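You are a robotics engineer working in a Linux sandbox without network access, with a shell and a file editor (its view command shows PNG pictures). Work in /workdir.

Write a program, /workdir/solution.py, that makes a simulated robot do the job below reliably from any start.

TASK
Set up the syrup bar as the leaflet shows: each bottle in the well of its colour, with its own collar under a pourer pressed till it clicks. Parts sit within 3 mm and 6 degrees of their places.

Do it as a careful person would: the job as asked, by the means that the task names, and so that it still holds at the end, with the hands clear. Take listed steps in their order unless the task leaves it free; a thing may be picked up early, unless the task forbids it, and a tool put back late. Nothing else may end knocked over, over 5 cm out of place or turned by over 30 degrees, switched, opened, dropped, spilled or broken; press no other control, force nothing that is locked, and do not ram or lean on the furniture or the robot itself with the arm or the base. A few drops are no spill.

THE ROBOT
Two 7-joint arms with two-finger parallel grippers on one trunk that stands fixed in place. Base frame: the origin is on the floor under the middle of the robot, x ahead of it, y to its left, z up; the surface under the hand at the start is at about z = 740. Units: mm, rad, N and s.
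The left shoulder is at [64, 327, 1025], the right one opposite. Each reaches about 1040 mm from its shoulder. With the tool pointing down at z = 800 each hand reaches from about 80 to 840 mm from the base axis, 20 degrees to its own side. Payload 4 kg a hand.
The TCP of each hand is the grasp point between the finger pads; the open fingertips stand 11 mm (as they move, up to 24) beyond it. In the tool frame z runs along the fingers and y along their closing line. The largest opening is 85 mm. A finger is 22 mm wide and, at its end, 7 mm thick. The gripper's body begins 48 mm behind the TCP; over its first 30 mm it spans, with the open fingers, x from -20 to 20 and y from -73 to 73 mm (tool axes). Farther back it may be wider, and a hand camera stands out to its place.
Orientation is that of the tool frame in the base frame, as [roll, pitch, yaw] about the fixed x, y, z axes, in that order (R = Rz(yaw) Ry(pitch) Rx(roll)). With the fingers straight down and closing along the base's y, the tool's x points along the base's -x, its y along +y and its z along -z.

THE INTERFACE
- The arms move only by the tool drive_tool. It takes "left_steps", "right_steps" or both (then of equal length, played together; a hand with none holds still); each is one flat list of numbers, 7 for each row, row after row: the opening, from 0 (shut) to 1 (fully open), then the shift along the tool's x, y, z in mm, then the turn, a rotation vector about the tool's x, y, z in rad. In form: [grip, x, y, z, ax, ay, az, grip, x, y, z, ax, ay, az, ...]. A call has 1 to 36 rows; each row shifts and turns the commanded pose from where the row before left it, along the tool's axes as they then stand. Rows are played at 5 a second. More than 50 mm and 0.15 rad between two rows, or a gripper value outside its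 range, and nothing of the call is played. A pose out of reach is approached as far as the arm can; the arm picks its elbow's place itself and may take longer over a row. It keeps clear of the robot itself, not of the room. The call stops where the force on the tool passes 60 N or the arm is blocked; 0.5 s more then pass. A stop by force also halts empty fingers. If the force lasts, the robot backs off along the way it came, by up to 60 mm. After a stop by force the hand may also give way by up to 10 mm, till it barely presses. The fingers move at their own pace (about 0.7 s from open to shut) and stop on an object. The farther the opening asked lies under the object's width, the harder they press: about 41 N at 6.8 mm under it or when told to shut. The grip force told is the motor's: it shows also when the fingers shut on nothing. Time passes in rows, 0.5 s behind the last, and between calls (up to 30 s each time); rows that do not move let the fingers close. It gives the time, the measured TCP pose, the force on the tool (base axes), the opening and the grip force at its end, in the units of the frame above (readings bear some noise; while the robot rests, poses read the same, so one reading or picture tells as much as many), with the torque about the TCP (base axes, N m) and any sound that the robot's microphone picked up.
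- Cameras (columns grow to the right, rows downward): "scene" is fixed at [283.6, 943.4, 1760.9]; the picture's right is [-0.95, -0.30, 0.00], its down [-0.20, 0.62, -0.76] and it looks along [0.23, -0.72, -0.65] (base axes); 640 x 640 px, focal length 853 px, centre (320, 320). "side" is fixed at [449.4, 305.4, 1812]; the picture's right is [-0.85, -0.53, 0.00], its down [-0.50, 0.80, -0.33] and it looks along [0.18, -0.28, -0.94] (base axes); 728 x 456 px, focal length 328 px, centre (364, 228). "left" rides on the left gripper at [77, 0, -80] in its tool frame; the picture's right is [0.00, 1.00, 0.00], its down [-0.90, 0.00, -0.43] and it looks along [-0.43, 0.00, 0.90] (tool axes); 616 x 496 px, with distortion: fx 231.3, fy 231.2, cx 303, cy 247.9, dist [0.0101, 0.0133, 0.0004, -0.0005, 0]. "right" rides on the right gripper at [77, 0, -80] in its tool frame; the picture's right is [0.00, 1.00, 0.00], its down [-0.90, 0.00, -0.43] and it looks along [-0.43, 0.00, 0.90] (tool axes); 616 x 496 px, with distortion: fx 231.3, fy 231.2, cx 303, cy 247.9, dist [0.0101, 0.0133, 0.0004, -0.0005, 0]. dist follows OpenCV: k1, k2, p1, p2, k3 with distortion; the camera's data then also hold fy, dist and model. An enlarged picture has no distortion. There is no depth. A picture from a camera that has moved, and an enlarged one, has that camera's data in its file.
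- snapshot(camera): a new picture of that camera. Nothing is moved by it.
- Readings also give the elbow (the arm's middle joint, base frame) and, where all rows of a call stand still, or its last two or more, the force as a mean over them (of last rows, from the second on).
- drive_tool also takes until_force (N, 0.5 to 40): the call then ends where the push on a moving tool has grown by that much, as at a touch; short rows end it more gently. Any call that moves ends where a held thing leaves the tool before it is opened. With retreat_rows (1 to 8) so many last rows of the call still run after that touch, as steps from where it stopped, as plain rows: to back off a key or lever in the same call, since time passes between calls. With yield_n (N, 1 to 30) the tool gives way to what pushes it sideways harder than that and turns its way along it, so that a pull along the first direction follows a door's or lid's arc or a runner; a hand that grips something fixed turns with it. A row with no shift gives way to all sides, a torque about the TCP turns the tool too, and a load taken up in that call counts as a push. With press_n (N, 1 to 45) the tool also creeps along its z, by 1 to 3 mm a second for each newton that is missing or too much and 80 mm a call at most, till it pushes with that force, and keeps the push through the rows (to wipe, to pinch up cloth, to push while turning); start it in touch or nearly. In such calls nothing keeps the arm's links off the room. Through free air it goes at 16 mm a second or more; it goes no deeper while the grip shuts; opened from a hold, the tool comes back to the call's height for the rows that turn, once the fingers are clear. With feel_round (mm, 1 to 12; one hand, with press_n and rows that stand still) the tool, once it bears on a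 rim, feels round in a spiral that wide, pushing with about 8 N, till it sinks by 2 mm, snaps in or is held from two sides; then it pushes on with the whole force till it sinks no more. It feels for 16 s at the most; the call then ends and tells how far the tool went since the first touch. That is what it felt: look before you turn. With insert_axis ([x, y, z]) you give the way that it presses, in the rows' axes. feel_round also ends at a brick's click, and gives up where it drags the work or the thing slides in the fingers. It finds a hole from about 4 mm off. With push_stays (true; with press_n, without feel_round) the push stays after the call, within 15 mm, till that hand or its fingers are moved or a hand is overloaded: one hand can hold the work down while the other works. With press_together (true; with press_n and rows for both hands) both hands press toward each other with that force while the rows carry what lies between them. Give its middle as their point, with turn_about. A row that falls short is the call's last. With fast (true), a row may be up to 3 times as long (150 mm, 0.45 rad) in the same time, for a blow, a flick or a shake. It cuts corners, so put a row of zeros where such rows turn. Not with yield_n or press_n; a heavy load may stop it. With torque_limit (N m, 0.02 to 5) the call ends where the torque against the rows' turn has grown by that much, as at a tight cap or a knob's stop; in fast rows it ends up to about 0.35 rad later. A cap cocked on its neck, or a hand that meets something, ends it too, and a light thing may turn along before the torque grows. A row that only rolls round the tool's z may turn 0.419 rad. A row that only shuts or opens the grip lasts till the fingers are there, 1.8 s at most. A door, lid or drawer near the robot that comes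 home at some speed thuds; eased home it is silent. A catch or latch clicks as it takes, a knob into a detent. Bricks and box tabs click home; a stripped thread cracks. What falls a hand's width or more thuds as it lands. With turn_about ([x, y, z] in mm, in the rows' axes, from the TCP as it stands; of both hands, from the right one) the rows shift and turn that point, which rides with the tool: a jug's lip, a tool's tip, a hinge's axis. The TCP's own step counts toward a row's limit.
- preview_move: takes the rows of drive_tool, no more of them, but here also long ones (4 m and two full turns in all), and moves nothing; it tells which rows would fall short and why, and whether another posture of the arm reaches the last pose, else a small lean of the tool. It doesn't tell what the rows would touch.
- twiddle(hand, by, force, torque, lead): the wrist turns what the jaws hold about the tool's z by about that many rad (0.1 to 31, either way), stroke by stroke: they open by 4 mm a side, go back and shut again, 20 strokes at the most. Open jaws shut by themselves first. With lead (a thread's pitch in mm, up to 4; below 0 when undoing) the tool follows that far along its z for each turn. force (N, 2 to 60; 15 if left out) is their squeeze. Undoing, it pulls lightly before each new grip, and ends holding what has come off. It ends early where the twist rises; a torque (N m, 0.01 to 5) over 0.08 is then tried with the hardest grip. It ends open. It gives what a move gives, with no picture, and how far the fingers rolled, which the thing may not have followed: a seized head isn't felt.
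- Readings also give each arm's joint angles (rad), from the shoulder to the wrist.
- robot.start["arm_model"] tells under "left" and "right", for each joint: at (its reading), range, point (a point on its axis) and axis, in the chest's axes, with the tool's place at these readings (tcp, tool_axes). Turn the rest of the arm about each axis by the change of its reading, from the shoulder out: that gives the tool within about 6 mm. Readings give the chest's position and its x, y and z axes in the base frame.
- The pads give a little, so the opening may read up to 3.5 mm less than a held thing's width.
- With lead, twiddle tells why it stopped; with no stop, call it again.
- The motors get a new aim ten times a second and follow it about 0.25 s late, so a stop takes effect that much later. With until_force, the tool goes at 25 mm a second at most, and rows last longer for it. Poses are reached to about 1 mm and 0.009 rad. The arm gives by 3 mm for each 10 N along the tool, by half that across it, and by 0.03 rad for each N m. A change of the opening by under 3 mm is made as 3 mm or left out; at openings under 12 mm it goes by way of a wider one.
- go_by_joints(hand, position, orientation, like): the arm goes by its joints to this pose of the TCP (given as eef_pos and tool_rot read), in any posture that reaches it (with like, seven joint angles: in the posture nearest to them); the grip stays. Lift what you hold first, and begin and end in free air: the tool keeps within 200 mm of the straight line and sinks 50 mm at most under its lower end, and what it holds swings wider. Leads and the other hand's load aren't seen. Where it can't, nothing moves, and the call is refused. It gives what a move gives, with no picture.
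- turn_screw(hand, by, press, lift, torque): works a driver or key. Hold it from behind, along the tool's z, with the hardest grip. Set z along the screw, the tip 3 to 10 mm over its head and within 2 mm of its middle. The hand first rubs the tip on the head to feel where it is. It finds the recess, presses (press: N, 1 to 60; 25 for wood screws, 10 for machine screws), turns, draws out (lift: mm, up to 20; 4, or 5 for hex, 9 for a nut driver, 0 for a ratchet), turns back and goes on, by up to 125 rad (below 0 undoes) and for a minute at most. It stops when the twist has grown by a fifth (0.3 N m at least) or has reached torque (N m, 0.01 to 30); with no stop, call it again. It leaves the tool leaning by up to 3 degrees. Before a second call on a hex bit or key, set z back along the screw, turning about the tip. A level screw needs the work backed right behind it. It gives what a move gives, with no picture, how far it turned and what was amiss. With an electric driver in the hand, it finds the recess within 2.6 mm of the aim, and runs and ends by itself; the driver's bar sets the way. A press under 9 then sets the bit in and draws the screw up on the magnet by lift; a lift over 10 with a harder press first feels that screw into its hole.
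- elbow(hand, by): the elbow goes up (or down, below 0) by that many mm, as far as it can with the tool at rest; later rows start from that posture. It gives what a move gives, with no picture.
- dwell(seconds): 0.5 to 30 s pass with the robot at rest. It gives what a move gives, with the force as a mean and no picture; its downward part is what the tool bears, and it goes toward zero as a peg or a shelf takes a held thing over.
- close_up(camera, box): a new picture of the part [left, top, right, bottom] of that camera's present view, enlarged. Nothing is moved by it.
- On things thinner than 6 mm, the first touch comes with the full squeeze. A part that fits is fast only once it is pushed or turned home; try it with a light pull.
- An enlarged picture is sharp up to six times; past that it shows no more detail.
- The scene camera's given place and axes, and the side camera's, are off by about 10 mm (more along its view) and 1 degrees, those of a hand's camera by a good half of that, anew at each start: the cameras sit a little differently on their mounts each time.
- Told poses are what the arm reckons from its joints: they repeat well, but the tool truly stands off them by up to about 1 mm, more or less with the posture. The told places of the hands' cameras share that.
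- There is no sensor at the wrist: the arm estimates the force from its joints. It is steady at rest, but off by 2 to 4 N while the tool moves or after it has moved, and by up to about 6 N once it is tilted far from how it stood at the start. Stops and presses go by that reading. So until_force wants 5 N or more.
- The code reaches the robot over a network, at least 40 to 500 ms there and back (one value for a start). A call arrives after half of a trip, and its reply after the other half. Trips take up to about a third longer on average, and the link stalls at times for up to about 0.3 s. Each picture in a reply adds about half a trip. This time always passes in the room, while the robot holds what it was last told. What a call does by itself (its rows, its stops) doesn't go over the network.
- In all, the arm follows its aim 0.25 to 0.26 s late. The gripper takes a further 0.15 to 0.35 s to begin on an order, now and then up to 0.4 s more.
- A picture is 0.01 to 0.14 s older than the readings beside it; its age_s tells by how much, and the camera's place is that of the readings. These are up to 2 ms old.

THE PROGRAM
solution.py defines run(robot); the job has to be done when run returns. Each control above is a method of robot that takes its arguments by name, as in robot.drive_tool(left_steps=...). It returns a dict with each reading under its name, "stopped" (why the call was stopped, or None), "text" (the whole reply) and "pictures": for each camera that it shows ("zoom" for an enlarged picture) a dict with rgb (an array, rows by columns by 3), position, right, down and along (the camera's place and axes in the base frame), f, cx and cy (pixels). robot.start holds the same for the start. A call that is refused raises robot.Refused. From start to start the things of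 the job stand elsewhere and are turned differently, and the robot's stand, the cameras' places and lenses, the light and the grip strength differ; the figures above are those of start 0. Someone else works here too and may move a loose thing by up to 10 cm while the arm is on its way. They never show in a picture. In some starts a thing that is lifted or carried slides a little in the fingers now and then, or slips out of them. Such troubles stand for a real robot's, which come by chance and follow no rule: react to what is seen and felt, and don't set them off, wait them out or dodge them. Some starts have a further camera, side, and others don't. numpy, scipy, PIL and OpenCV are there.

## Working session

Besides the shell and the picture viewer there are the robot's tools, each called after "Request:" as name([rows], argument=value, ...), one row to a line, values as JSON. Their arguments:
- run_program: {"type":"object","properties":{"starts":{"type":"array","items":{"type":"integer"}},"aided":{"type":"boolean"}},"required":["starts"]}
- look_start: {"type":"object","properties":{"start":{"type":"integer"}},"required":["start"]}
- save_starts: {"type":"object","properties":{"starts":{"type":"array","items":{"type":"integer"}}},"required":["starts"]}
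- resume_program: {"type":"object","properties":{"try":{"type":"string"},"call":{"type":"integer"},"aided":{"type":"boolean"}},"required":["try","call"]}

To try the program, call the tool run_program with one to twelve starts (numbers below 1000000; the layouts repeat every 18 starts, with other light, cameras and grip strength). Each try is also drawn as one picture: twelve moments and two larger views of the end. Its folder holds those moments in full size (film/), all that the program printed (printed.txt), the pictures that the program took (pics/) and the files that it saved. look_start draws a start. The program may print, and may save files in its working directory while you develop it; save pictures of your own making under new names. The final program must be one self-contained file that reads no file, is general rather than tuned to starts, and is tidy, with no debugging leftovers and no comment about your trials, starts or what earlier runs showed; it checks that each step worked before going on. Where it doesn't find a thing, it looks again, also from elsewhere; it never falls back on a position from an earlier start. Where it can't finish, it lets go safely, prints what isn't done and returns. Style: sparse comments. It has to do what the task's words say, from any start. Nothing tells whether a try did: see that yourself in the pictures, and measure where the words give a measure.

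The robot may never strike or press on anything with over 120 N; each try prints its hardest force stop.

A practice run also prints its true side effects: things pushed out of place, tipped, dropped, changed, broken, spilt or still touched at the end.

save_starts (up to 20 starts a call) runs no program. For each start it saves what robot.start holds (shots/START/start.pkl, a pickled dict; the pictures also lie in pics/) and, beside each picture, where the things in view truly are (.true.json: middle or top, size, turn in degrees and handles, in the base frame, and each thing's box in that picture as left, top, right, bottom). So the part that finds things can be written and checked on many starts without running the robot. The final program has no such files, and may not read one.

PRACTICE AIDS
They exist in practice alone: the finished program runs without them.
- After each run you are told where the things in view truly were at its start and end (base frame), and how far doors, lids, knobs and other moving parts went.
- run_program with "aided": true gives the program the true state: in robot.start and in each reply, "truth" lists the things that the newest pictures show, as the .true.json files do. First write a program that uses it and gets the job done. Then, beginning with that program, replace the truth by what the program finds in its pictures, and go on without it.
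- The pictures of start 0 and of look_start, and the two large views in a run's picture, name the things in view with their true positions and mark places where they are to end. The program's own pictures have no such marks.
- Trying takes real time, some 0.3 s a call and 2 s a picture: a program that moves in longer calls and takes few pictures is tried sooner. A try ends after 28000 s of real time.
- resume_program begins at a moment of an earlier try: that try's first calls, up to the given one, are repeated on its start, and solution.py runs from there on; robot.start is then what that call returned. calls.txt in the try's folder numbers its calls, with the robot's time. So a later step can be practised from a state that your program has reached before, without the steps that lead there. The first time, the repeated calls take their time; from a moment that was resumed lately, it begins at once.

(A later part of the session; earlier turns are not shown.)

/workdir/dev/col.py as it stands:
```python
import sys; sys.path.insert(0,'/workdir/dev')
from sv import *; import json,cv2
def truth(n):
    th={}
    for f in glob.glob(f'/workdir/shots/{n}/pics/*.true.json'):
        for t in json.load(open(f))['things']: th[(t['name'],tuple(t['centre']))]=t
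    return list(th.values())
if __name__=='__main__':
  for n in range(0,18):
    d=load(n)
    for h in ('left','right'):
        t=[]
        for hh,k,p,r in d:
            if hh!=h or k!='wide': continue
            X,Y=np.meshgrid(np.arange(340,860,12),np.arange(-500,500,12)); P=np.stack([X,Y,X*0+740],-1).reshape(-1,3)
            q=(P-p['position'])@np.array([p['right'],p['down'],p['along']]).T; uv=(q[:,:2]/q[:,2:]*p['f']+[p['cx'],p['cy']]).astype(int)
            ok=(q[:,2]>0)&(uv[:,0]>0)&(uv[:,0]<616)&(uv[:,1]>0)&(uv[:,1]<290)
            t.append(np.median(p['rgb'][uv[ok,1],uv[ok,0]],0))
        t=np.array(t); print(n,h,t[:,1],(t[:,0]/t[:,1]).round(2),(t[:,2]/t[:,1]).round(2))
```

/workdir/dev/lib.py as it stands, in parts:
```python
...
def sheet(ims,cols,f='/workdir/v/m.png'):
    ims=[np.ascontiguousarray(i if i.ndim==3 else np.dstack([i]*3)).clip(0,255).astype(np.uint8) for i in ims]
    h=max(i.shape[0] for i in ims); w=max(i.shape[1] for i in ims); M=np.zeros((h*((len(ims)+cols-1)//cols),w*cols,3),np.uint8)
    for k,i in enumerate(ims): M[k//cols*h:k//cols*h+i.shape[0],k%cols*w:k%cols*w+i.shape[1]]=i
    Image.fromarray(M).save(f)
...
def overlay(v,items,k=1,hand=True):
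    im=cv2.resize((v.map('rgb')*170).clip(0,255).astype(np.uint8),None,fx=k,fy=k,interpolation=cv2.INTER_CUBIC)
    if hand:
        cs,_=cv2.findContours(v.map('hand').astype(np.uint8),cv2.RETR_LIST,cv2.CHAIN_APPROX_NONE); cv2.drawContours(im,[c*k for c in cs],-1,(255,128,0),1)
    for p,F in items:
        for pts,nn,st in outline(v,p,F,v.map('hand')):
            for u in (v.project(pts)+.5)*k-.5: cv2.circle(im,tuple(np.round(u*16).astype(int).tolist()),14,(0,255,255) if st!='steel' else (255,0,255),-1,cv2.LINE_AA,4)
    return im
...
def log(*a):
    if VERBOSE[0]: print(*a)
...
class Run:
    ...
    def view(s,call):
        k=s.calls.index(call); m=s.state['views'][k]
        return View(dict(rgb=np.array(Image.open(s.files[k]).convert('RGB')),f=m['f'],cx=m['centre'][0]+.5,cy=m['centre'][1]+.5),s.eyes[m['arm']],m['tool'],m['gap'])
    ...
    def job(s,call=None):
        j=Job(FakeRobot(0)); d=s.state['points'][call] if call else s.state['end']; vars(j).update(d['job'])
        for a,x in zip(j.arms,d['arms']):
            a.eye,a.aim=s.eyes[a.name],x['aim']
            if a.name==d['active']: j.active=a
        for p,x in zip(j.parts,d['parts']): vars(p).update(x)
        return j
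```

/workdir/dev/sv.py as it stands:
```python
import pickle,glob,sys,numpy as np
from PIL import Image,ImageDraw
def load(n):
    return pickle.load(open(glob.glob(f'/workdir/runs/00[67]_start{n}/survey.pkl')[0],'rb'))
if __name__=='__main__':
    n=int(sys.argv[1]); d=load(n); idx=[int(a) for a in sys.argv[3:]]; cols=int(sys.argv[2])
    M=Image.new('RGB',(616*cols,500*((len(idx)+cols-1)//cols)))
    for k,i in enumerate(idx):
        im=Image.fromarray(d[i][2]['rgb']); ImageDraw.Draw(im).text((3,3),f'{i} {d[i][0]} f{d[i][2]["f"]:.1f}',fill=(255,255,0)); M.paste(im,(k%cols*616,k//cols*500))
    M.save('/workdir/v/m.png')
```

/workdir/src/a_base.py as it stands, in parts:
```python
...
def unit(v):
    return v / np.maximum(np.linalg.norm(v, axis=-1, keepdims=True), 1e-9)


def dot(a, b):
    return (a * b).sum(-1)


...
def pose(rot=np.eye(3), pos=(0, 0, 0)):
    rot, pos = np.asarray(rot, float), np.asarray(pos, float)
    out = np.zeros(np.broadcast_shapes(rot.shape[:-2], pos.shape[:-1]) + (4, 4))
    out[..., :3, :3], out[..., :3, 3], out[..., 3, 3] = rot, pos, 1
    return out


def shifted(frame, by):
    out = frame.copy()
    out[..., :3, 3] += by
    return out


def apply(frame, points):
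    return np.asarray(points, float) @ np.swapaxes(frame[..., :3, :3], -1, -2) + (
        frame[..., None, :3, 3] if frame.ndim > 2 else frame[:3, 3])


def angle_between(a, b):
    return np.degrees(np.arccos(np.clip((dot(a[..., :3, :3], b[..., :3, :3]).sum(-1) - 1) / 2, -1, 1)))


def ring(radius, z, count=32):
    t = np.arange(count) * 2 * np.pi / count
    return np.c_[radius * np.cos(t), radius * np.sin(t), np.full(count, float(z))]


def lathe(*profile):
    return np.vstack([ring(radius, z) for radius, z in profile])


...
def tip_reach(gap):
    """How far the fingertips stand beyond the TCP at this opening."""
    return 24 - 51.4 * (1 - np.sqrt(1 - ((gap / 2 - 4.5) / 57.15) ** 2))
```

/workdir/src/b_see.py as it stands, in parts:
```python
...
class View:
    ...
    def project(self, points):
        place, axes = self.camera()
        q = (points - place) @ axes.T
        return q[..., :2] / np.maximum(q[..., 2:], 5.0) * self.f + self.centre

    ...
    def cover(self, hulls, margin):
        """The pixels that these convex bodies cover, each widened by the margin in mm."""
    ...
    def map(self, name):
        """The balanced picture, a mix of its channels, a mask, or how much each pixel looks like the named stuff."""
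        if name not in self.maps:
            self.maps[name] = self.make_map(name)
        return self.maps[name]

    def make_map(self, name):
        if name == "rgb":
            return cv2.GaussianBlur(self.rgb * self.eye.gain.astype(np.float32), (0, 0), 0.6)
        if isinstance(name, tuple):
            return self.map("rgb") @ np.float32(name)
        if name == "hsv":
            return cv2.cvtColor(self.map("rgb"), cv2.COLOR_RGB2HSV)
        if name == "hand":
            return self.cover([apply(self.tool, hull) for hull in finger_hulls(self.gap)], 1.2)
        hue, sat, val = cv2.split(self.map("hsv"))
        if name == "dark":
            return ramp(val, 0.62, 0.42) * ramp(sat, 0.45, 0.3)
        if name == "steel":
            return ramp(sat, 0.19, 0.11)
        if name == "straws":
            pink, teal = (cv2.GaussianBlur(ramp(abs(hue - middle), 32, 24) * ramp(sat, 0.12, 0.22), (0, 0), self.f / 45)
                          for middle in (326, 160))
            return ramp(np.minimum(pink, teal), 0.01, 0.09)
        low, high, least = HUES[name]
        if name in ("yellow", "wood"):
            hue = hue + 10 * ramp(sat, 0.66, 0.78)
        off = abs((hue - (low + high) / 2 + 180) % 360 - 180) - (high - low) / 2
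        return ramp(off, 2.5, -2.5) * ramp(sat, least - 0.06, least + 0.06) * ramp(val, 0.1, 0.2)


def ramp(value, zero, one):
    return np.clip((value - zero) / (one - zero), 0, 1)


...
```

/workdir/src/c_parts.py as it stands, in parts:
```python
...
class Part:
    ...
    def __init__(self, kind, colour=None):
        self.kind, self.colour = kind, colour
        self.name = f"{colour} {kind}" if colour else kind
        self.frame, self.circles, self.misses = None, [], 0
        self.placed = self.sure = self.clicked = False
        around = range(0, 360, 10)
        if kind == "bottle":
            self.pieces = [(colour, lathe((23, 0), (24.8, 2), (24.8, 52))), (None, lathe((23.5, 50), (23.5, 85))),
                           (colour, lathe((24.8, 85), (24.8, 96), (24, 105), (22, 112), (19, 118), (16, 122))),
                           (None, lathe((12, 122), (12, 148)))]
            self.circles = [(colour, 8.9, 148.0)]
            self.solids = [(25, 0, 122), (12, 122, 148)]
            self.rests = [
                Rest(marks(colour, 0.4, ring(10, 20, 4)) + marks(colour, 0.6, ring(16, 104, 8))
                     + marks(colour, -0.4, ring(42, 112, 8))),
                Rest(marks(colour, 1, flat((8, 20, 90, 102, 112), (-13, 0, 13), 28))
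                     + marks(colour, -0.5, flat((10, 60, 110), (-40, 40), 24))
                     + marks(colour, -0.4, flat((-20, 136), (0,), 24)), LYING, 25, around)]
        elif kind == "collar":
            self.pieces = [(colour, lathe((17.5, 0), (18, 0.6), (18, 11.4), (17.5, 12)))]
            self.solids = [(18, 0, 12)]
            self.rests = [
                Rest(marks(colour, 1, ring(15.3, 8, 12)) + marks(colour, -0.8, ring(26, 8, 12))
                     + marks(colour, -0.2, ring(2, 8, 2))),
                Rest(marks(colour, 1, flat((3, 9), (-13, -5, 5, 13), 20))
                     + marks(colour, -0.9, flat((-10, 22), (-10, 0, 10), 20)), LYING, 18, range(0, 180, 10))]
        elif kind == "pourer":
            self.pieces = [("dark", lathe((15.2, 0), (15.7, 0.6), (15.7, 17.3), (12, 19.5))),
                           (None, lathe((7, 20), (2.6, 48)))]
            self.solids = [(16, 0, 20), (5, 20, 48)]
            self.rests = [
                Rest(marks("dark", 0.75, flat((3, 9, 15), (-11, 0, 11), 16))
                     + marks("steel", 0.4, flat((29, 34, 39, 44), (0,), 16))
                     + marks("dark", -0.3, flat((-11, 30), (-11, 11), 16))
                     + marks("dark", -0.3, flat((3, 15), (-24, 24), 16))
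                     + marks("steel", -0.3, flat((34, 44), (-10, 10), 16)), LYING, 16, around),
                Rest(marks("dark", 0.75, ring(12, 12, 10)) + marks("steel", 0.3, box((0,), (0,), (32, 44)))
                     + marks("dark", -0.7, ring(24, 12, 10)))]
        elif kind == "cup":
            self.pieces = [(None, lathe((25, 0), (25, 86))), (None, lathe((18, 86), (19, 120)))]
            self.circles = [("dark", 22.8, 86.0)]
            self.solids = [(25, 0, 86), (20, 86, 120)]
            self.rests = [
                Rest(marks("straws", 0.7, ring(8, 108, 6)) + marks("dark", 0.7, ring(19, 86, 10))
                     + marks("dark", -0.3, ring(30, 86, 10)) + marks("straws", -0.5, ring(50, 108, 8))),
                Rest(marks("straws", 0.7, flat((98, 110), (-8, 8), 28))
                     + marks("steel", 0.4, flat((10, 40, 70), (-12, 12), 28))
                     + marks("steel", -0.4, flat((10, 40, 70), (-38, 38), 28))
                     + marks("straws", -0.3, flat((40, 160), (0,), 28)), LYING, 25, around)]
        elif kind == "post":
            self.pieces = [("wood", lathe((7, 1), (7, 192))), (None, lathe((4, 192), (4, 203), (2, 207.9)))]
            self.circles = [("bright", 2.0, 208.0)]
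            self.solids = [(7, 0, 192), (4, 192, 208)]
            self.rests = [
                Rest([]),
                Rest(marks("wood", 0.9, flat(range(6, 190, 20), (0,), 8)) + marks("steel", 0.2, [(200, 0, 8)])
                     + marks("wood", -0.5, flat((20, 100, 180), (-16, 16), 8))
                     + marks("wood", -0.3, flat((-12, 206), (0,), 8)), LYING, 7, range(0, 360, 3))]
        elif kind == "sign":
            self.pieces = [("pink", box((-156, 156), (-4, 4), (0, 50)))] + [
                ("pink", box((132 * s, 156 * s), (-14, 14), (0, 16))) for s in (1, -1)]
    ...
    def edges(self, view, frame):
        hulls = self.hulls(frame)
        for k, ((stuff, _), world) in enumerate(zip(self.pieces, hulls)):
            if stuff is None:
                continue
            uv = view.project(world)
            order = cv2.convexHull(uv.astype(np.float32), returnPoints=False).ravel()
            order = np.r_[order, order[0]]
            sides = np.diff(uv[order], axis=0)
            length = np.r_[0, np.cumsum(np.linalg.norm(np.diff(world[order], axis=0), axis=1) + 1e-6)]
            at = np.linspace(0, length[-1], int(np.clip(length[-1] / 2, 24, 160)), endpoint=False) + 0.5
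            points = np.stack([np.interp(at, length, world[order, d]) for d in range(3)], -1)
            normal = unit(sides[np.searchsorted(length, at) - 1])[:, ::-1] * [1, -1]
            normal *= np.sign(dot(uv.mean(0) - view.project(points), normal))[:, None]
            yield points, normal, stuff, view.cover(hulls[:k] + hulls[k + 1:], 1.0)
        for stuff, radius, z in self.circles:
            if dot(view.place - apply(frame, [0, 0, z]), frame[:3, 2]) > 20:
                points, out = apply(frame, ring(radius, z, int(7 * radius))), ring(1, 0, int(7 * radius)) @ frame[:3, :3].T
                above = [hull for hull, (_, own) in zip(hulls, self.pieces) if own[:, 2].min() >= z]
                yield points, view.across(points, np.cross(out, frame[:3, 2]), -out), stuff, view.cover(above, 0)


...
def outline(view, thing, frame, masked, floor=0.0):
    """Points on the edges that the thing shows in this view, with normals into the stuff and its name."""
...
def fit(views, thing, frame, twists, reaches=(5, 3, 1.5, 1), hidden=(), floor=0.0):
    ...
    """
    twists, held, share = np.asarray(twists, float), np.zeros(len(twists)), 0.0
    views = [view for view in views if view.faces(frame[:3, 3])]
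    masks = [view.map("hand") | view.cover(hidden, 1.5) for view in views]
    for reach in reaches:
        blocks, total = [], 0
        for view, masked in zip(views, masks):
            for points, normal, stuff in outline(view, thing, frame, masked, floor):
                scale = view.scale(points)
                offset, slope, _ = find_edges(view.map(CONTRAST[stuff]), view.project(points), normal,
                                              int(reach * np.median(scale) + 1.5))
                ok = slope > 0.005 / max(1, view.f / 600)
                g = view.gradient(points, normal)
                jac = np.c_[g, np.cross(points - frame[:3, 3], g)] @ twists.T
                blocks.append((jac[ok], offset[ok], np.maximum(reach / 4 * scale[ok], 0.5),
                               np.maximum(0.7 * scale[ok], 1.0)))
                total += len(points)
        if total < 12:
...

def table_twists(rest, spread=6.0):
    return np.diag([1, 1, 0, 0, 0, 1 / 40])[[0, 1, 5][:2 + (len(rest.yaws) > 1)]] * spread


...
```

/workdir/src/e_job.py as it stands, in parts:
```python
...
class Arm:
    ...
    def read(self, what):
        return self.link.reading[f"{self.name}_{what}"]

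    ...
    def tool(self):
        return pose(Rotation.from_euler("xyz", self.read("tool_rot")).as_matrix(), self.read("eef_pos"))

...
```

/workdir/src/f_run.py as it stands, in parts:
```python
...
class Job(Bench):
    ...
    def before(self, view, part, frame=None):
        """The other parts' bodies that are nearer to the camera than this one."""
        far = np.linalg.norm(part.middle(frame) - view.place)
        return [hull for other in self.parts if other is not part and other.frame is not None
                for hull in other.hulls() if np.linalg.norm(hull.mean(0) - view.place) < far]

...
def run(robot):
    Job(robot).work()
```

View /workdir/v/m.png

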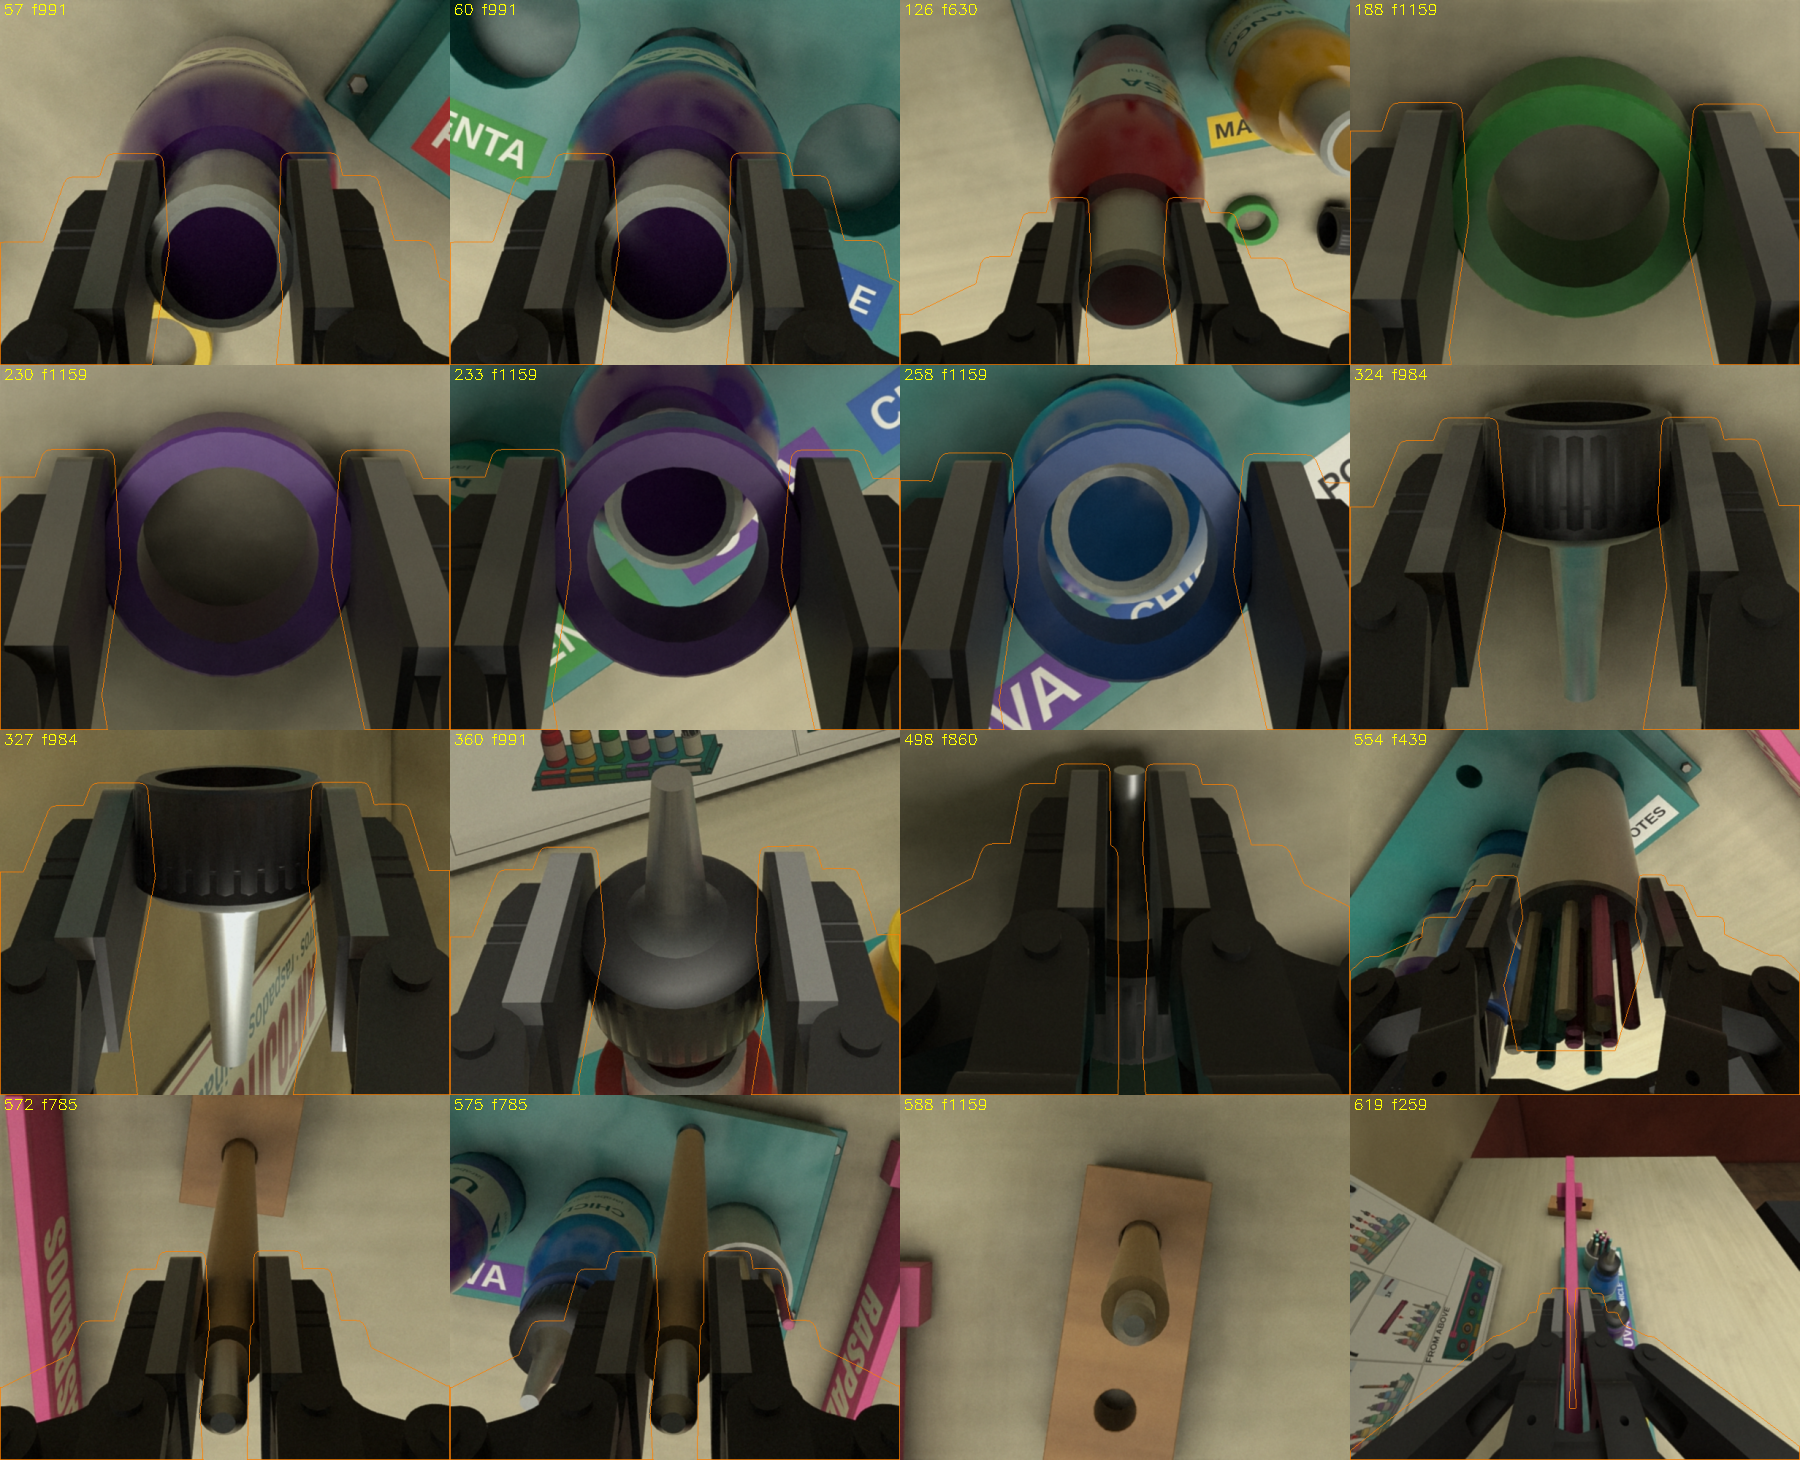

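```bash
cd /workdir && python3 - <<'E'
p='src/b_see.py'; s=open(p).read()
s=s.replace('''        hue, sat, val = cv2.split''','''        if name == "edges":
            return edge_distances(cv2.GaussianBlur(np.sqrt(self.map("rgb")), (0, 0), 1.1))
        hue, sat, val = cv2.split''')
s=s.replace('''def ramp(value''','''def edge_distances(image):
    """For each of twelve directions, every pixel's distance to the nearest edge that faces that way."""
    dx, dy = (cv2.Sobel(image, cv2.CV_32F, *order) * 1000 for order in ((1, 0), (0, 1)))
    edge = cv2.Canny(dx.astype(np.int16), dy.astype(np.int16), 22, 40, L2gradient=True) > 0
    facing = np.arctan2((2 * dx * dy).sum(-1), (dx * dx - dy * dy).sum(-1))
    return np.array([cv2.distanceTransform(np.uint8(~edge | (np.cos(facing - k * np.pi / 6) < 0.8)), cv2.DIST_L2, 5)
                     for k in range(12)])


def ramp(value''',1)
open(p,'w').write(s)
p='src/c_parts.py'; s=open(p).read()
s=s.replace('''(None, lathe((23.5, 50), (23.5, 85))),''','''("plain", lathe((25, 51), (25, 85))),''')
s=s.replace('''(None, lathe((12, 122), (12, 148)))]
            self.circles = [(colour, 8.9, 148.0)]''','''("plain", lathe((11.8, 122), (11.8, 146), (10.9, 148)))]
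            self.circles = [(colour, 8.9, 148.0), ("plain", 10.9, 148.0)]''')
s=s.replace('''            self.solids = [(18, 0, 12)]
''','''            self.circles = [(colour, 17.6, 12.0), (colour, -12.8, 12.0)]
            self.solids = [(18, 0, 12)]
''')
s=s.replace('''                           (None, lathe((7, 20), (2.6, 48)))]
''','''                           ("plain", lathe((3.9, 24), (2.4, 48)))]
            self.circles = [("plain", 2.4, 48.0), ("plain", 12.2, 0.0), ("plain", 15.2, 0.0)]
''')
s=s.replace('''[(None, lathe((25, 0), (25, 86))), (None, lathe((18, 86), (19, 120)))]
            self.circles = [("dark", 22.8, 86.0)]''','''[("plain", lathe((25, 0), (25, 86))), (None, lathe((18, 86), (19, 120)))]
            self.circles = [("dark", 22.8, 86.0), ("plain", 25.0, 86.0)]''')
s=s.replace('''[("wood", lathe((7, 1), (7, 192))), (None, lathe((4, 192), (4, 203), (2, 207.9)))]
            self.circles = [("bright", 2.0, 208.0)]''','''[("wood", lathe((6, 0), (7, 1), (7, 190))), ("plain", lathe((4, 190), (4, 203), (2, 207.9)))]
            self.circles = [("bright", 2.0, 208.0), ("plain", 7.0, 190.0)]''')
s=s.replace("self.solids = [(7, 0, 192), (4, 192, 208)]","self.solids = [(7, 0, 190), (4, 190, 208)]")
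s=s.replace('''        hulls = self.hulls(frame)
        for k, ((stuff, _), world) in enumerate(zip(self.pieces, hulls)):
''','''        """Runs of edge points: each with its normals into the stuff, the stuff, and the pixels that hide it."""
        hulls = self.hulls(frame)
        far = [np.linalg.norm(hull.mean(0) - view.place) for hull in hulls]
        for k, ((stuff, _), world) in enumerate(zip(self.pieces, hulls)):
''')
s=s.replace('''            yield points, normal, stuff, view.cover(hulls[:k] + hulls[k + 1:], 1.0)
        for stuff, radius, z in self.circles:
            if dot(view.place - apply(frame, [0, 0, z]), frame[:3, 2]) > 20:
                points, out = apply(frame, ring(radius, z, int(7 * radius))), ring(1, 0, int(7 * radius)) @ frame[:3, :3].T
                above = [hull for hull, (_, own) in zip(hulls, self.pieces) if own[:, 2].min() >= z]
''','''            nearer = [hull for j, hull in enumerate(hulls) if j != k and (far[j] < far[k] or self.kind == "sign")]
            yield points, normal, stuff, view.cover(nearer, 0.7)
        for stuff, radius, z in self.circles:
            if dot(view.place - apply(frame, [0, 0, z]), frame[:3, 2]) * (1 if z else -1) > 15:
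                count = int(12 + 3 * abs(radius))
                points = apply(frame, ring(abs(radius), z, count))
                out = ring(np.sign(radius), 0, count) @ frame[:3, :3].T
                above = [hull for hull, (_, own) in zip(hulls, self.pieces) if own[:, 2].min() >= z > 0]
''')
s=s.replace('''                scale = view.scale(points)
                offset, slope''','''                if stuff == "plain":
                    continue
                scale = view.scale(points)
                offset, slope''')
s=s.replace('''def table_twists''','''def match(view, thing, frame, twists, hidden=(), floor=0.0, pivot=None):
    """Like fit, for one close view: tries many poses and goes by the edges' directions, not their colours."""
    runs = outline(view, thing, frame, view.map("hand") | view.cover(hidden, 1.5), floor)
    if sum(len(run[0]) for run in runs) < 12:
        return frame, np.nan
    points, normal = (np.concatenate([run[k] for run in runs]) for k in (0, 1))
    facing = np.round(np.arctan2(normal[:, 1], normal[:, 0]) * 12 / np.pi).astype(int) % 12
    scale, pivot = view.scale(points), frame[:3, 3] if pivot is None else pivot
    random, best = np.random.default_rng(0), np.zeros((1, len(twists)))
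    for spread, blur in ((1.2, 1.2), (0.4, 0.7), (0.15, 0.5), (0.06, 0.5), (0.02, 0.5)):
        tried = np.vstack([best, np.repeat(best, 1500 // len(best), 0)])
        tried[len(best):] += random.normal(0, spread, tried[len(best):].shape)
        moves = tried @ twists
        motions = pose(Rotation.from_rotvec(moves[:, 3:]).as_matrix(), pivot + moves[:, :3]) @ pose(pos=-pivot)
        u, v = np.moveaxis(view.project(apply(motions, points)).round().clip(0, view.size - 1).astype(int), -1, 0)
        off = view.map("edges")[facing, v, u] / np.maximum(blur * scale, 1.5)
        share = np.exp(-0.5 * off ** 2).mean(1)
        order = np.argsort(0.01 * (tried ** 2).sum(1) - share)
        best = tried[order[:15]]
    return motions[order[0]] @ frame, share[order[0]]


def table_twists''')
open(p,'w').write(s)
E
cat > dev/t8.py <<'E'
from lib import *
import re
r=Run('014'); L=open(r.dir+'/log.txt').read().splitlines(); pts=sorted(r.state['points']); ims={}
for l in L:
    m=re.match(r'(\d+) inspect (.*?) \[.*at \[(.*)\]',l)
    if not m: continue
    c=int(m[1]); at=np.array(m[3].split(),float); j=r.job(max(p for p in pts if p<c))
    p=min([p for p in j.parts if p.name==m[2] and not p.placed],key=lambda p:np.linalg.norm(p.frame[:3,3]-at)); v=r.view(c)
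    floor=778 if p.kind=='post' else 0; t0=time.time()
    F,sh=match(v,p,p.frame,table_twists(p.rest,2.5),j.before(v,p),floor); t=time.time()-t0
    away=[match(v,p,shifted(p.frame,d),table_twists(p.rest,2.5),j.before(v,p),floor)[1] for d in ring(16,0,4)]
    out=f'{c} {p.name}: {F[:2,3]} d{(F[:3,3]-at)[:2].round(1)} {sh:.2f} away {np.nanmax(away):.2f}'; ims[c]=overlay(v,[(p,F)]); k=r.calls.index(c)
    if c!=273:
        g=r.view(r.calls[k+1]); held=np.linalg.inv(g.tool)@F; piv=np.array([0,0,tip_reach(g.gap)-8]); 
        ax=held[:3,2] if p.kind!='sign' else held[:3,0]; held=pose(Rotation.from_rotvec(np.cross(ax,unit(ax*[1,0,1]))).as_matrix()@held[:3,:3],held[:3,3]*[1,0,1])
        for cc in r.calls[k+1:k+3]:
            v=r.view(cc); x,y,z=v.tool[:3,:3].T; G=v.tool@held; P=apply(v.tool,piv)
            tight=np.array([(*.4*x,0,0,0),(*.4*z,0,0,0),(*.3*y,0,0,0),(0,0,0,*.003*y),(0,0,0,*.003*x),(0,0,0,*.003*z)])
            A,a=match(v,p,G,tight,pivot=P); loose=np.array([(*4*x,0,0,0),(*4*z,0,0,0),(0,0,0,*.1*y)]); B,b=match(v,p,A,loose,pivot=P)
            W=pose(Rotation.from_rotvec(.07*y).as_matrix(),P+3*x-4*z)@pose(pos=-P)@A; _,w0=match(v,p,W,tight,pivot=P); C,cs=match(v,p,W,loose,pivot=P)
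            out+=f' | {a:.2f} {b:.2f} {np.linalg.norm((A-B)[:3,3]):.1f}mm {angle_between(A,B):.0f}; off {w0:.2f}>{cs:.2f} {np.linalg.norm((A-C)[:3,3]):.1f}mm {angle_between(A,C):.0f}'; ims[cc]=overlay(v,[(p,A)])
    print(out)
pickle.dump(ims,open('/tmp/ims.pkl','wb'))
sheet([cv2.resize(ims[c],(450,365),interpolation=cv2.INTER_AREA) for c in (52,60,126,225,230,258,319,324,327,360,546,554,575,588,611,619)],4)
E
cd dev; python3 t8.py
```

```text
52 purple bottle: [597.43 209.14] d[0.  0.1] 0.87 away 0.55 | 0.92 0.94 0.9mm 0; off 0.66>0.91 1.4mm 0 | 0.92 0.95 1.8mm 0; off 0.67>0.92 1.8mm 0
73 blue bottle: [485.32 279.21] d[0.1 0.1] 0.88 away 0.61 | 0.93 0.94 1.1mm 0; off 0.66>0.93 2.0mm 0 | 0.93 0.95 1.4mm 0; off 0.66>0.93 1.8mm 0
97 yellow bottle: [725.71 209.86] d[-0.1 -0. ] 0.92 away 0.72 | 0.89 0.90 0.4mm 0; off 0.53>0.90 0.2mm 0 | 0.88 0.88 0.3mm 0; off 0.44>0.89 0.1mm 0
118 red bottle: [592.01 401.04] d[0. 0.] 0.91 away 0.65 | 0.84 0.86 0.9mm 0; off 0.42>0.86 0.7mm 0 | 0.86 0.87 1.1mm 0; off 0.35>0.88 0.4mm 0
140 green bottle: [681.56 331.99] d[-0. -0.] 0.91 away 0.51 | 0.89 0.90 0.4mm 0; off 0.50>0.90 0.1mm 0 | 0.88 0.88 0.2mm 0; off 0.50>0.88 0.3mm 0
161 red collar: [406.12 -25.41] d[-0.1 -0.1] 0.90 away 0.63 | 0.94 0.98 1.2mm 1; off 0.91>0.98 0.6mm 1 | 0.92 0.98 0.9mm 1; off 0.83>0.98 0.7mm 1
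183 green collar: [543.92  64.04] d[0. 0.] 0.91 away 0.64 | 0.92 0.98 1.0mm 1; off 0.87>0.97 0.4mm 1 | 0.93 0.98 1.2mm 1; off 0.81>0.97 0.6mm 2
204 yellow collar: [512.96 179.44] d[0.1 0.1] 0.92 away 0.67 | 0.94 0.98 0.4mm 1; off 0.85>0.98 0.2mm 2 | 0.93 0.97 0.3mm 1; off 0.82>0.97 0.3mm 2
225 purple collar: [ 427.41 -113.7 ] d[ 0.  -0.1] 0.90 away 0.63 | 0.91 0.98 1.0mm 1; off 0.83>0.98 1.0mm 2 | 0.92 0.97 0.9mm 1; off 0.84>0.97 0.8mm 1
250 blue collar: [ 394.68 -187.5 ] d[0.3 0. ] 0.88 away 0.54 | 0.91 0.97 2.7mm 2; off 0.78>0.95 0.7mm 3 | 0.93 0.97 1.5mm 2; off 0.77>0.97 1.5mm 2
273 pourer: [526.95  10.83] d[-6.2 -3.4] 0.20 away 0.33
319 pourer: [ 852.   -162.71] d[ 0.1 -0. ] 0.88 away 0.72 | 0.96 0.96 0.1mm 0; off 0.86>0.95 0.0mm 0 | 0.90 0.91 2.1mm 4; off 0.72>0.92 0.3mm 1
352 pourer: [ 566.27 -250.46] d[0.2 0. ] 0.87 away 0.77 | 0.91 0.91 0.6mm 2; off 0.88>0.92 6.5mm 6 | 0.89 0.89 0.2mm 0; off 0.73>0.90 0.1mm 0
385 pourer: [499.13 -38.43] d[0.1 0.1] 0.87 away 0.75 | 0.81 0.88 3.2mm 10; off 0.51>0.86 8.5mm 8 | 0.82 0.90 2.3mm 5; off 0.66>0.87 7.8mm 6
419 pourer: [805.43 -65.35] d[0.1 0.1] 0.86 away 0.70 | 0.91 0.93 1.0mm 1; off 0.82>0.92 0.1mm 0 | 0.89 0.92 2.9mm 3; off 0.74>0.92 0.6mm 1
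493 pourer: [773.53  95.57] d[0.  0.2] 0.85 away 0.62 | 0.86 0.89 0.7mm 2; off 0.89>0.89 1.6mm 5 | 0.87 0.89 2.8mm 4; off 0.85>0.89 1.4mm 4
512 pourer: [440.23 -62.42] d[ 0.  -0.1] 0.87 away 0.75 | 0.85 0.85 0.0mm 0; off 0.75>0.86 6.4mm 8 | 0.88 0.88 0.1mm 0; off 0.74>0.89 0.1mm 0
546 cup: [ 382.08 -408.78] d[-0.1  0.1] 0.88 away 0.42 | 0.85 0.88 1.0mm 0; off 0.46>0.87 1.0mm 0 | 0.80 0.89 2.6mm 2; off 0.55>0.90 2.6mm 2
567 post: [ 695.86 -419.36] d[0.1 0. ] 0.94 away 0.61 | 0.80 0.85 4.0mm 1; off 0.42>0.85 4.3mm 2 | 0.94 0.93 0.0mm 0; off 0.49>0.93 0.1mm 0
588 post: [ 761.13 -429.54] d[0.6 0.2] 0.93 away 0.64 | 0.95 0.95 0.3mm 0; off 0.68>0.91 2.4mm 0 | 0.97 0.97 0.2mm 0; off 0.54>0.94 1.1mm 0
611 sign: [ 595.69 -323.59] d[ 0.5 -0.1] 0.87 away 0.71 | 0.85 0.87 3.3mm 1; off 0.45>0.87 1.8mm 1 | 0.84 0.86 3.5mm 1; off 0.53>0.85 1.2mm 1
```

View /workdir/v/m.png

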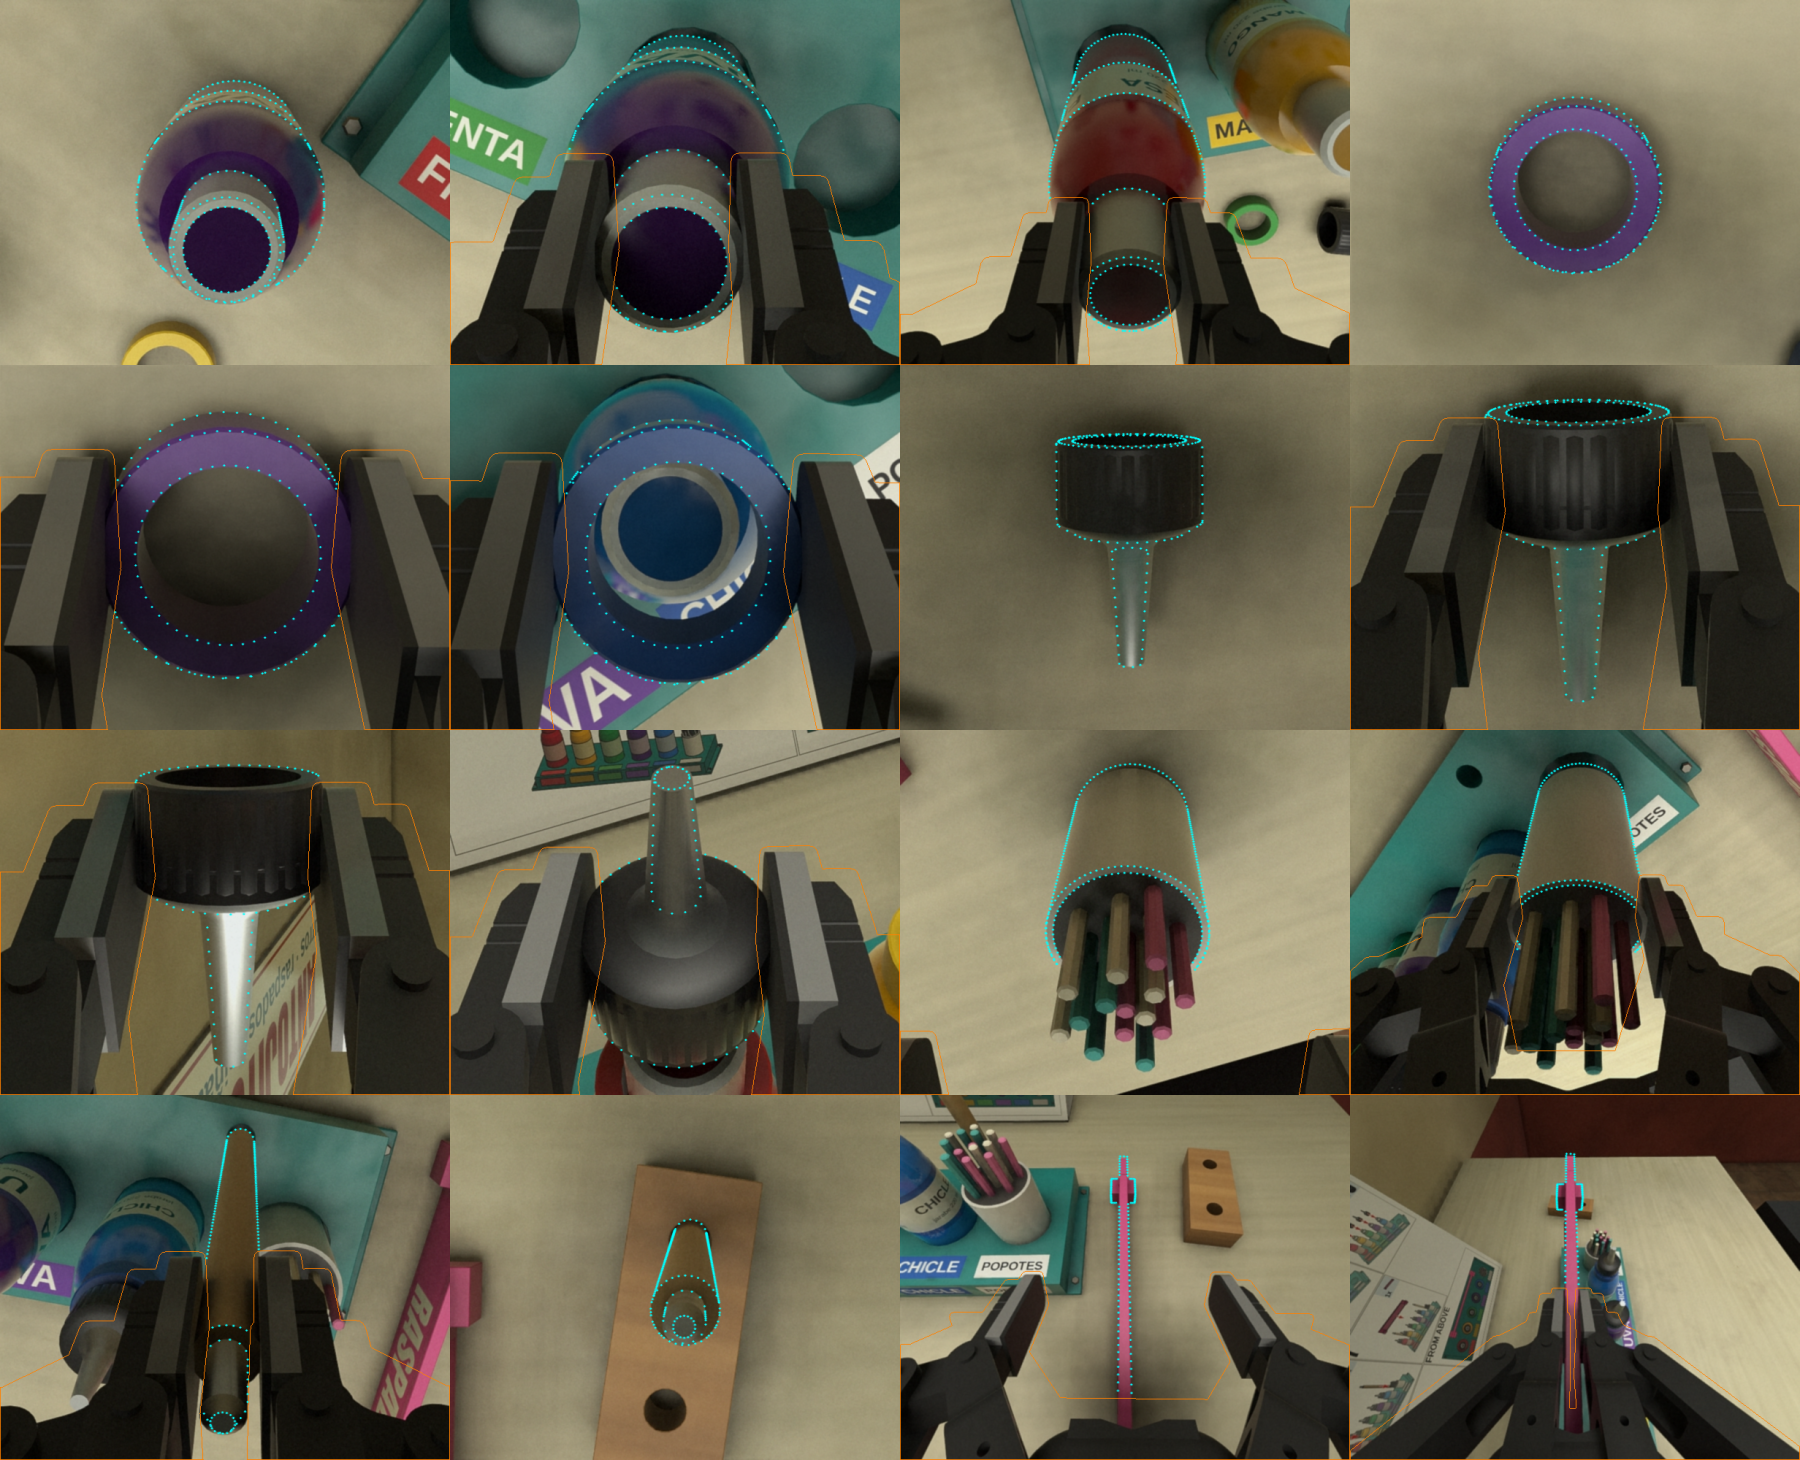

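```bash
cd /workdir; wc -l src/*.py dev/*.py; cat src/a_base.py
```

```text
    69 src/a_base.py
   242 src/b_see.py
   268 src/c_parts.py
   239 src/d_plan.py
   241 src/e_job.py
   403 src/f_run.py
     7 dev/build.py
    19 dev/col.py
    57 dev/ex.py
    13 dev/g.py
    30 dev/g2.py
    11 dev/kin.py
    60 dev/lib.py
    15 dev/m.py
     8 dev/pv.py
    53 dev/rackfit.py
    10 dev/sv.py
    18 dev/t1.py
    20 dev/t2.py
    30 dev/t3.py
    10 dev/t4.py
    20 dev/t5.py
     5 dev/t6.py
     4 dev/t7.py
    24 dev/t8.py
    70 dev/wrap.py
  1946 total
"""Sets up the syrup bar: bottles, collars, pourers, straw cup, posts and sign, in this order."""
import cv2
import numpy as np
from scipy.ndimage import gaussian_filter1d, map_coordinates
from scipy.optimize import linear_sum_assignment
from scipy.spatial.transform import Rotation

UP = np.array([0.0, 0.0, 1.0])
TABLE = 740.0
BENCH = (300.0, 1000.0, -640.0, 560.0)
FLAVOURS = ("red", "yellow", "green", "purple", "blue")

# The rack in its own frame: origin on the table amid the wells, x toward the post holes.
RACK_TOP, WELL_FLOOR, BLOCK_TOP = 35.0, 6.0, 30.0
RACK_FRONT, RACK_BACK, RACK_END = -61.8, 71.8, 221.8
WELLS = np.array([[0.0, (2.5 - i) * 72] for i in range(6)])
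HOLES = np.array([[56.0, 144.0], [56.0, -144.0]])


def unit(v):
    return v / np.maximum(np.linalg.norm(v, axis=-1, keepdims=True), 1e-9)


def dot(a, b):
    return (a * b).sum(-1)


def turn(axis, degrees):
    return Rotation.from_rotvec(np.multiply.outer(np.radians(degrees), np.eye(3)["xyz".index(axis)])).as_matrix()


def pose(rot=np.eye(3), pos=(0, 0, 0)):
    rot, pos = np.asarray(rot, float), np.asarray(pos, float)
    out = np.zeros(np.broadcast_shapes(rot.shape[:-2], pos.shape[:-1]) + (4, 4))
    out[..., :3, :3], out[..., :3, 3], out[..., 3, 3] = rot, pos, 1
    return out


def shifted(frame, by):
    out = frame.copy()
    out[..., :3, 3] += by
    return out


def apply(frame, points):
    return np.asarray(points, float) @ np.swapaxes(frame[..., :3, :3], -1, -2) + (
        frame[..., None, :3, 3] if frame.ndim > 2 else frame[:3, 3])


def angle_between(a, b):
    return np.degrees(np.arccos(np.clip((dot(a[..., :3, :3], b[..., :3, :3]).sum(-1) - 1) / 2, -1, 1)))


def ring(radius, z, count=32):
    t = np.arange(count) * 2 * np.pi / count
    return np.c_[radius * np.cos(t), radius * np.sin(t), np.full(count, float(z))]


def lathe(*profile):
    return np.vstack([ring(radius, z) for radius, z in profile])


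def box(xs, ys, zs):
    return np.array([[x, y, z] for x in xs for y in ys for z in zs], float)


def tip_reach(gap):
    """How far the fingertips stand beyond the TCP at this opening."""
    return 24 - 51.4 * (1 - np.sqrt(1 - ((gap / 2 - 4.5) / 57.15) ** 2))
```

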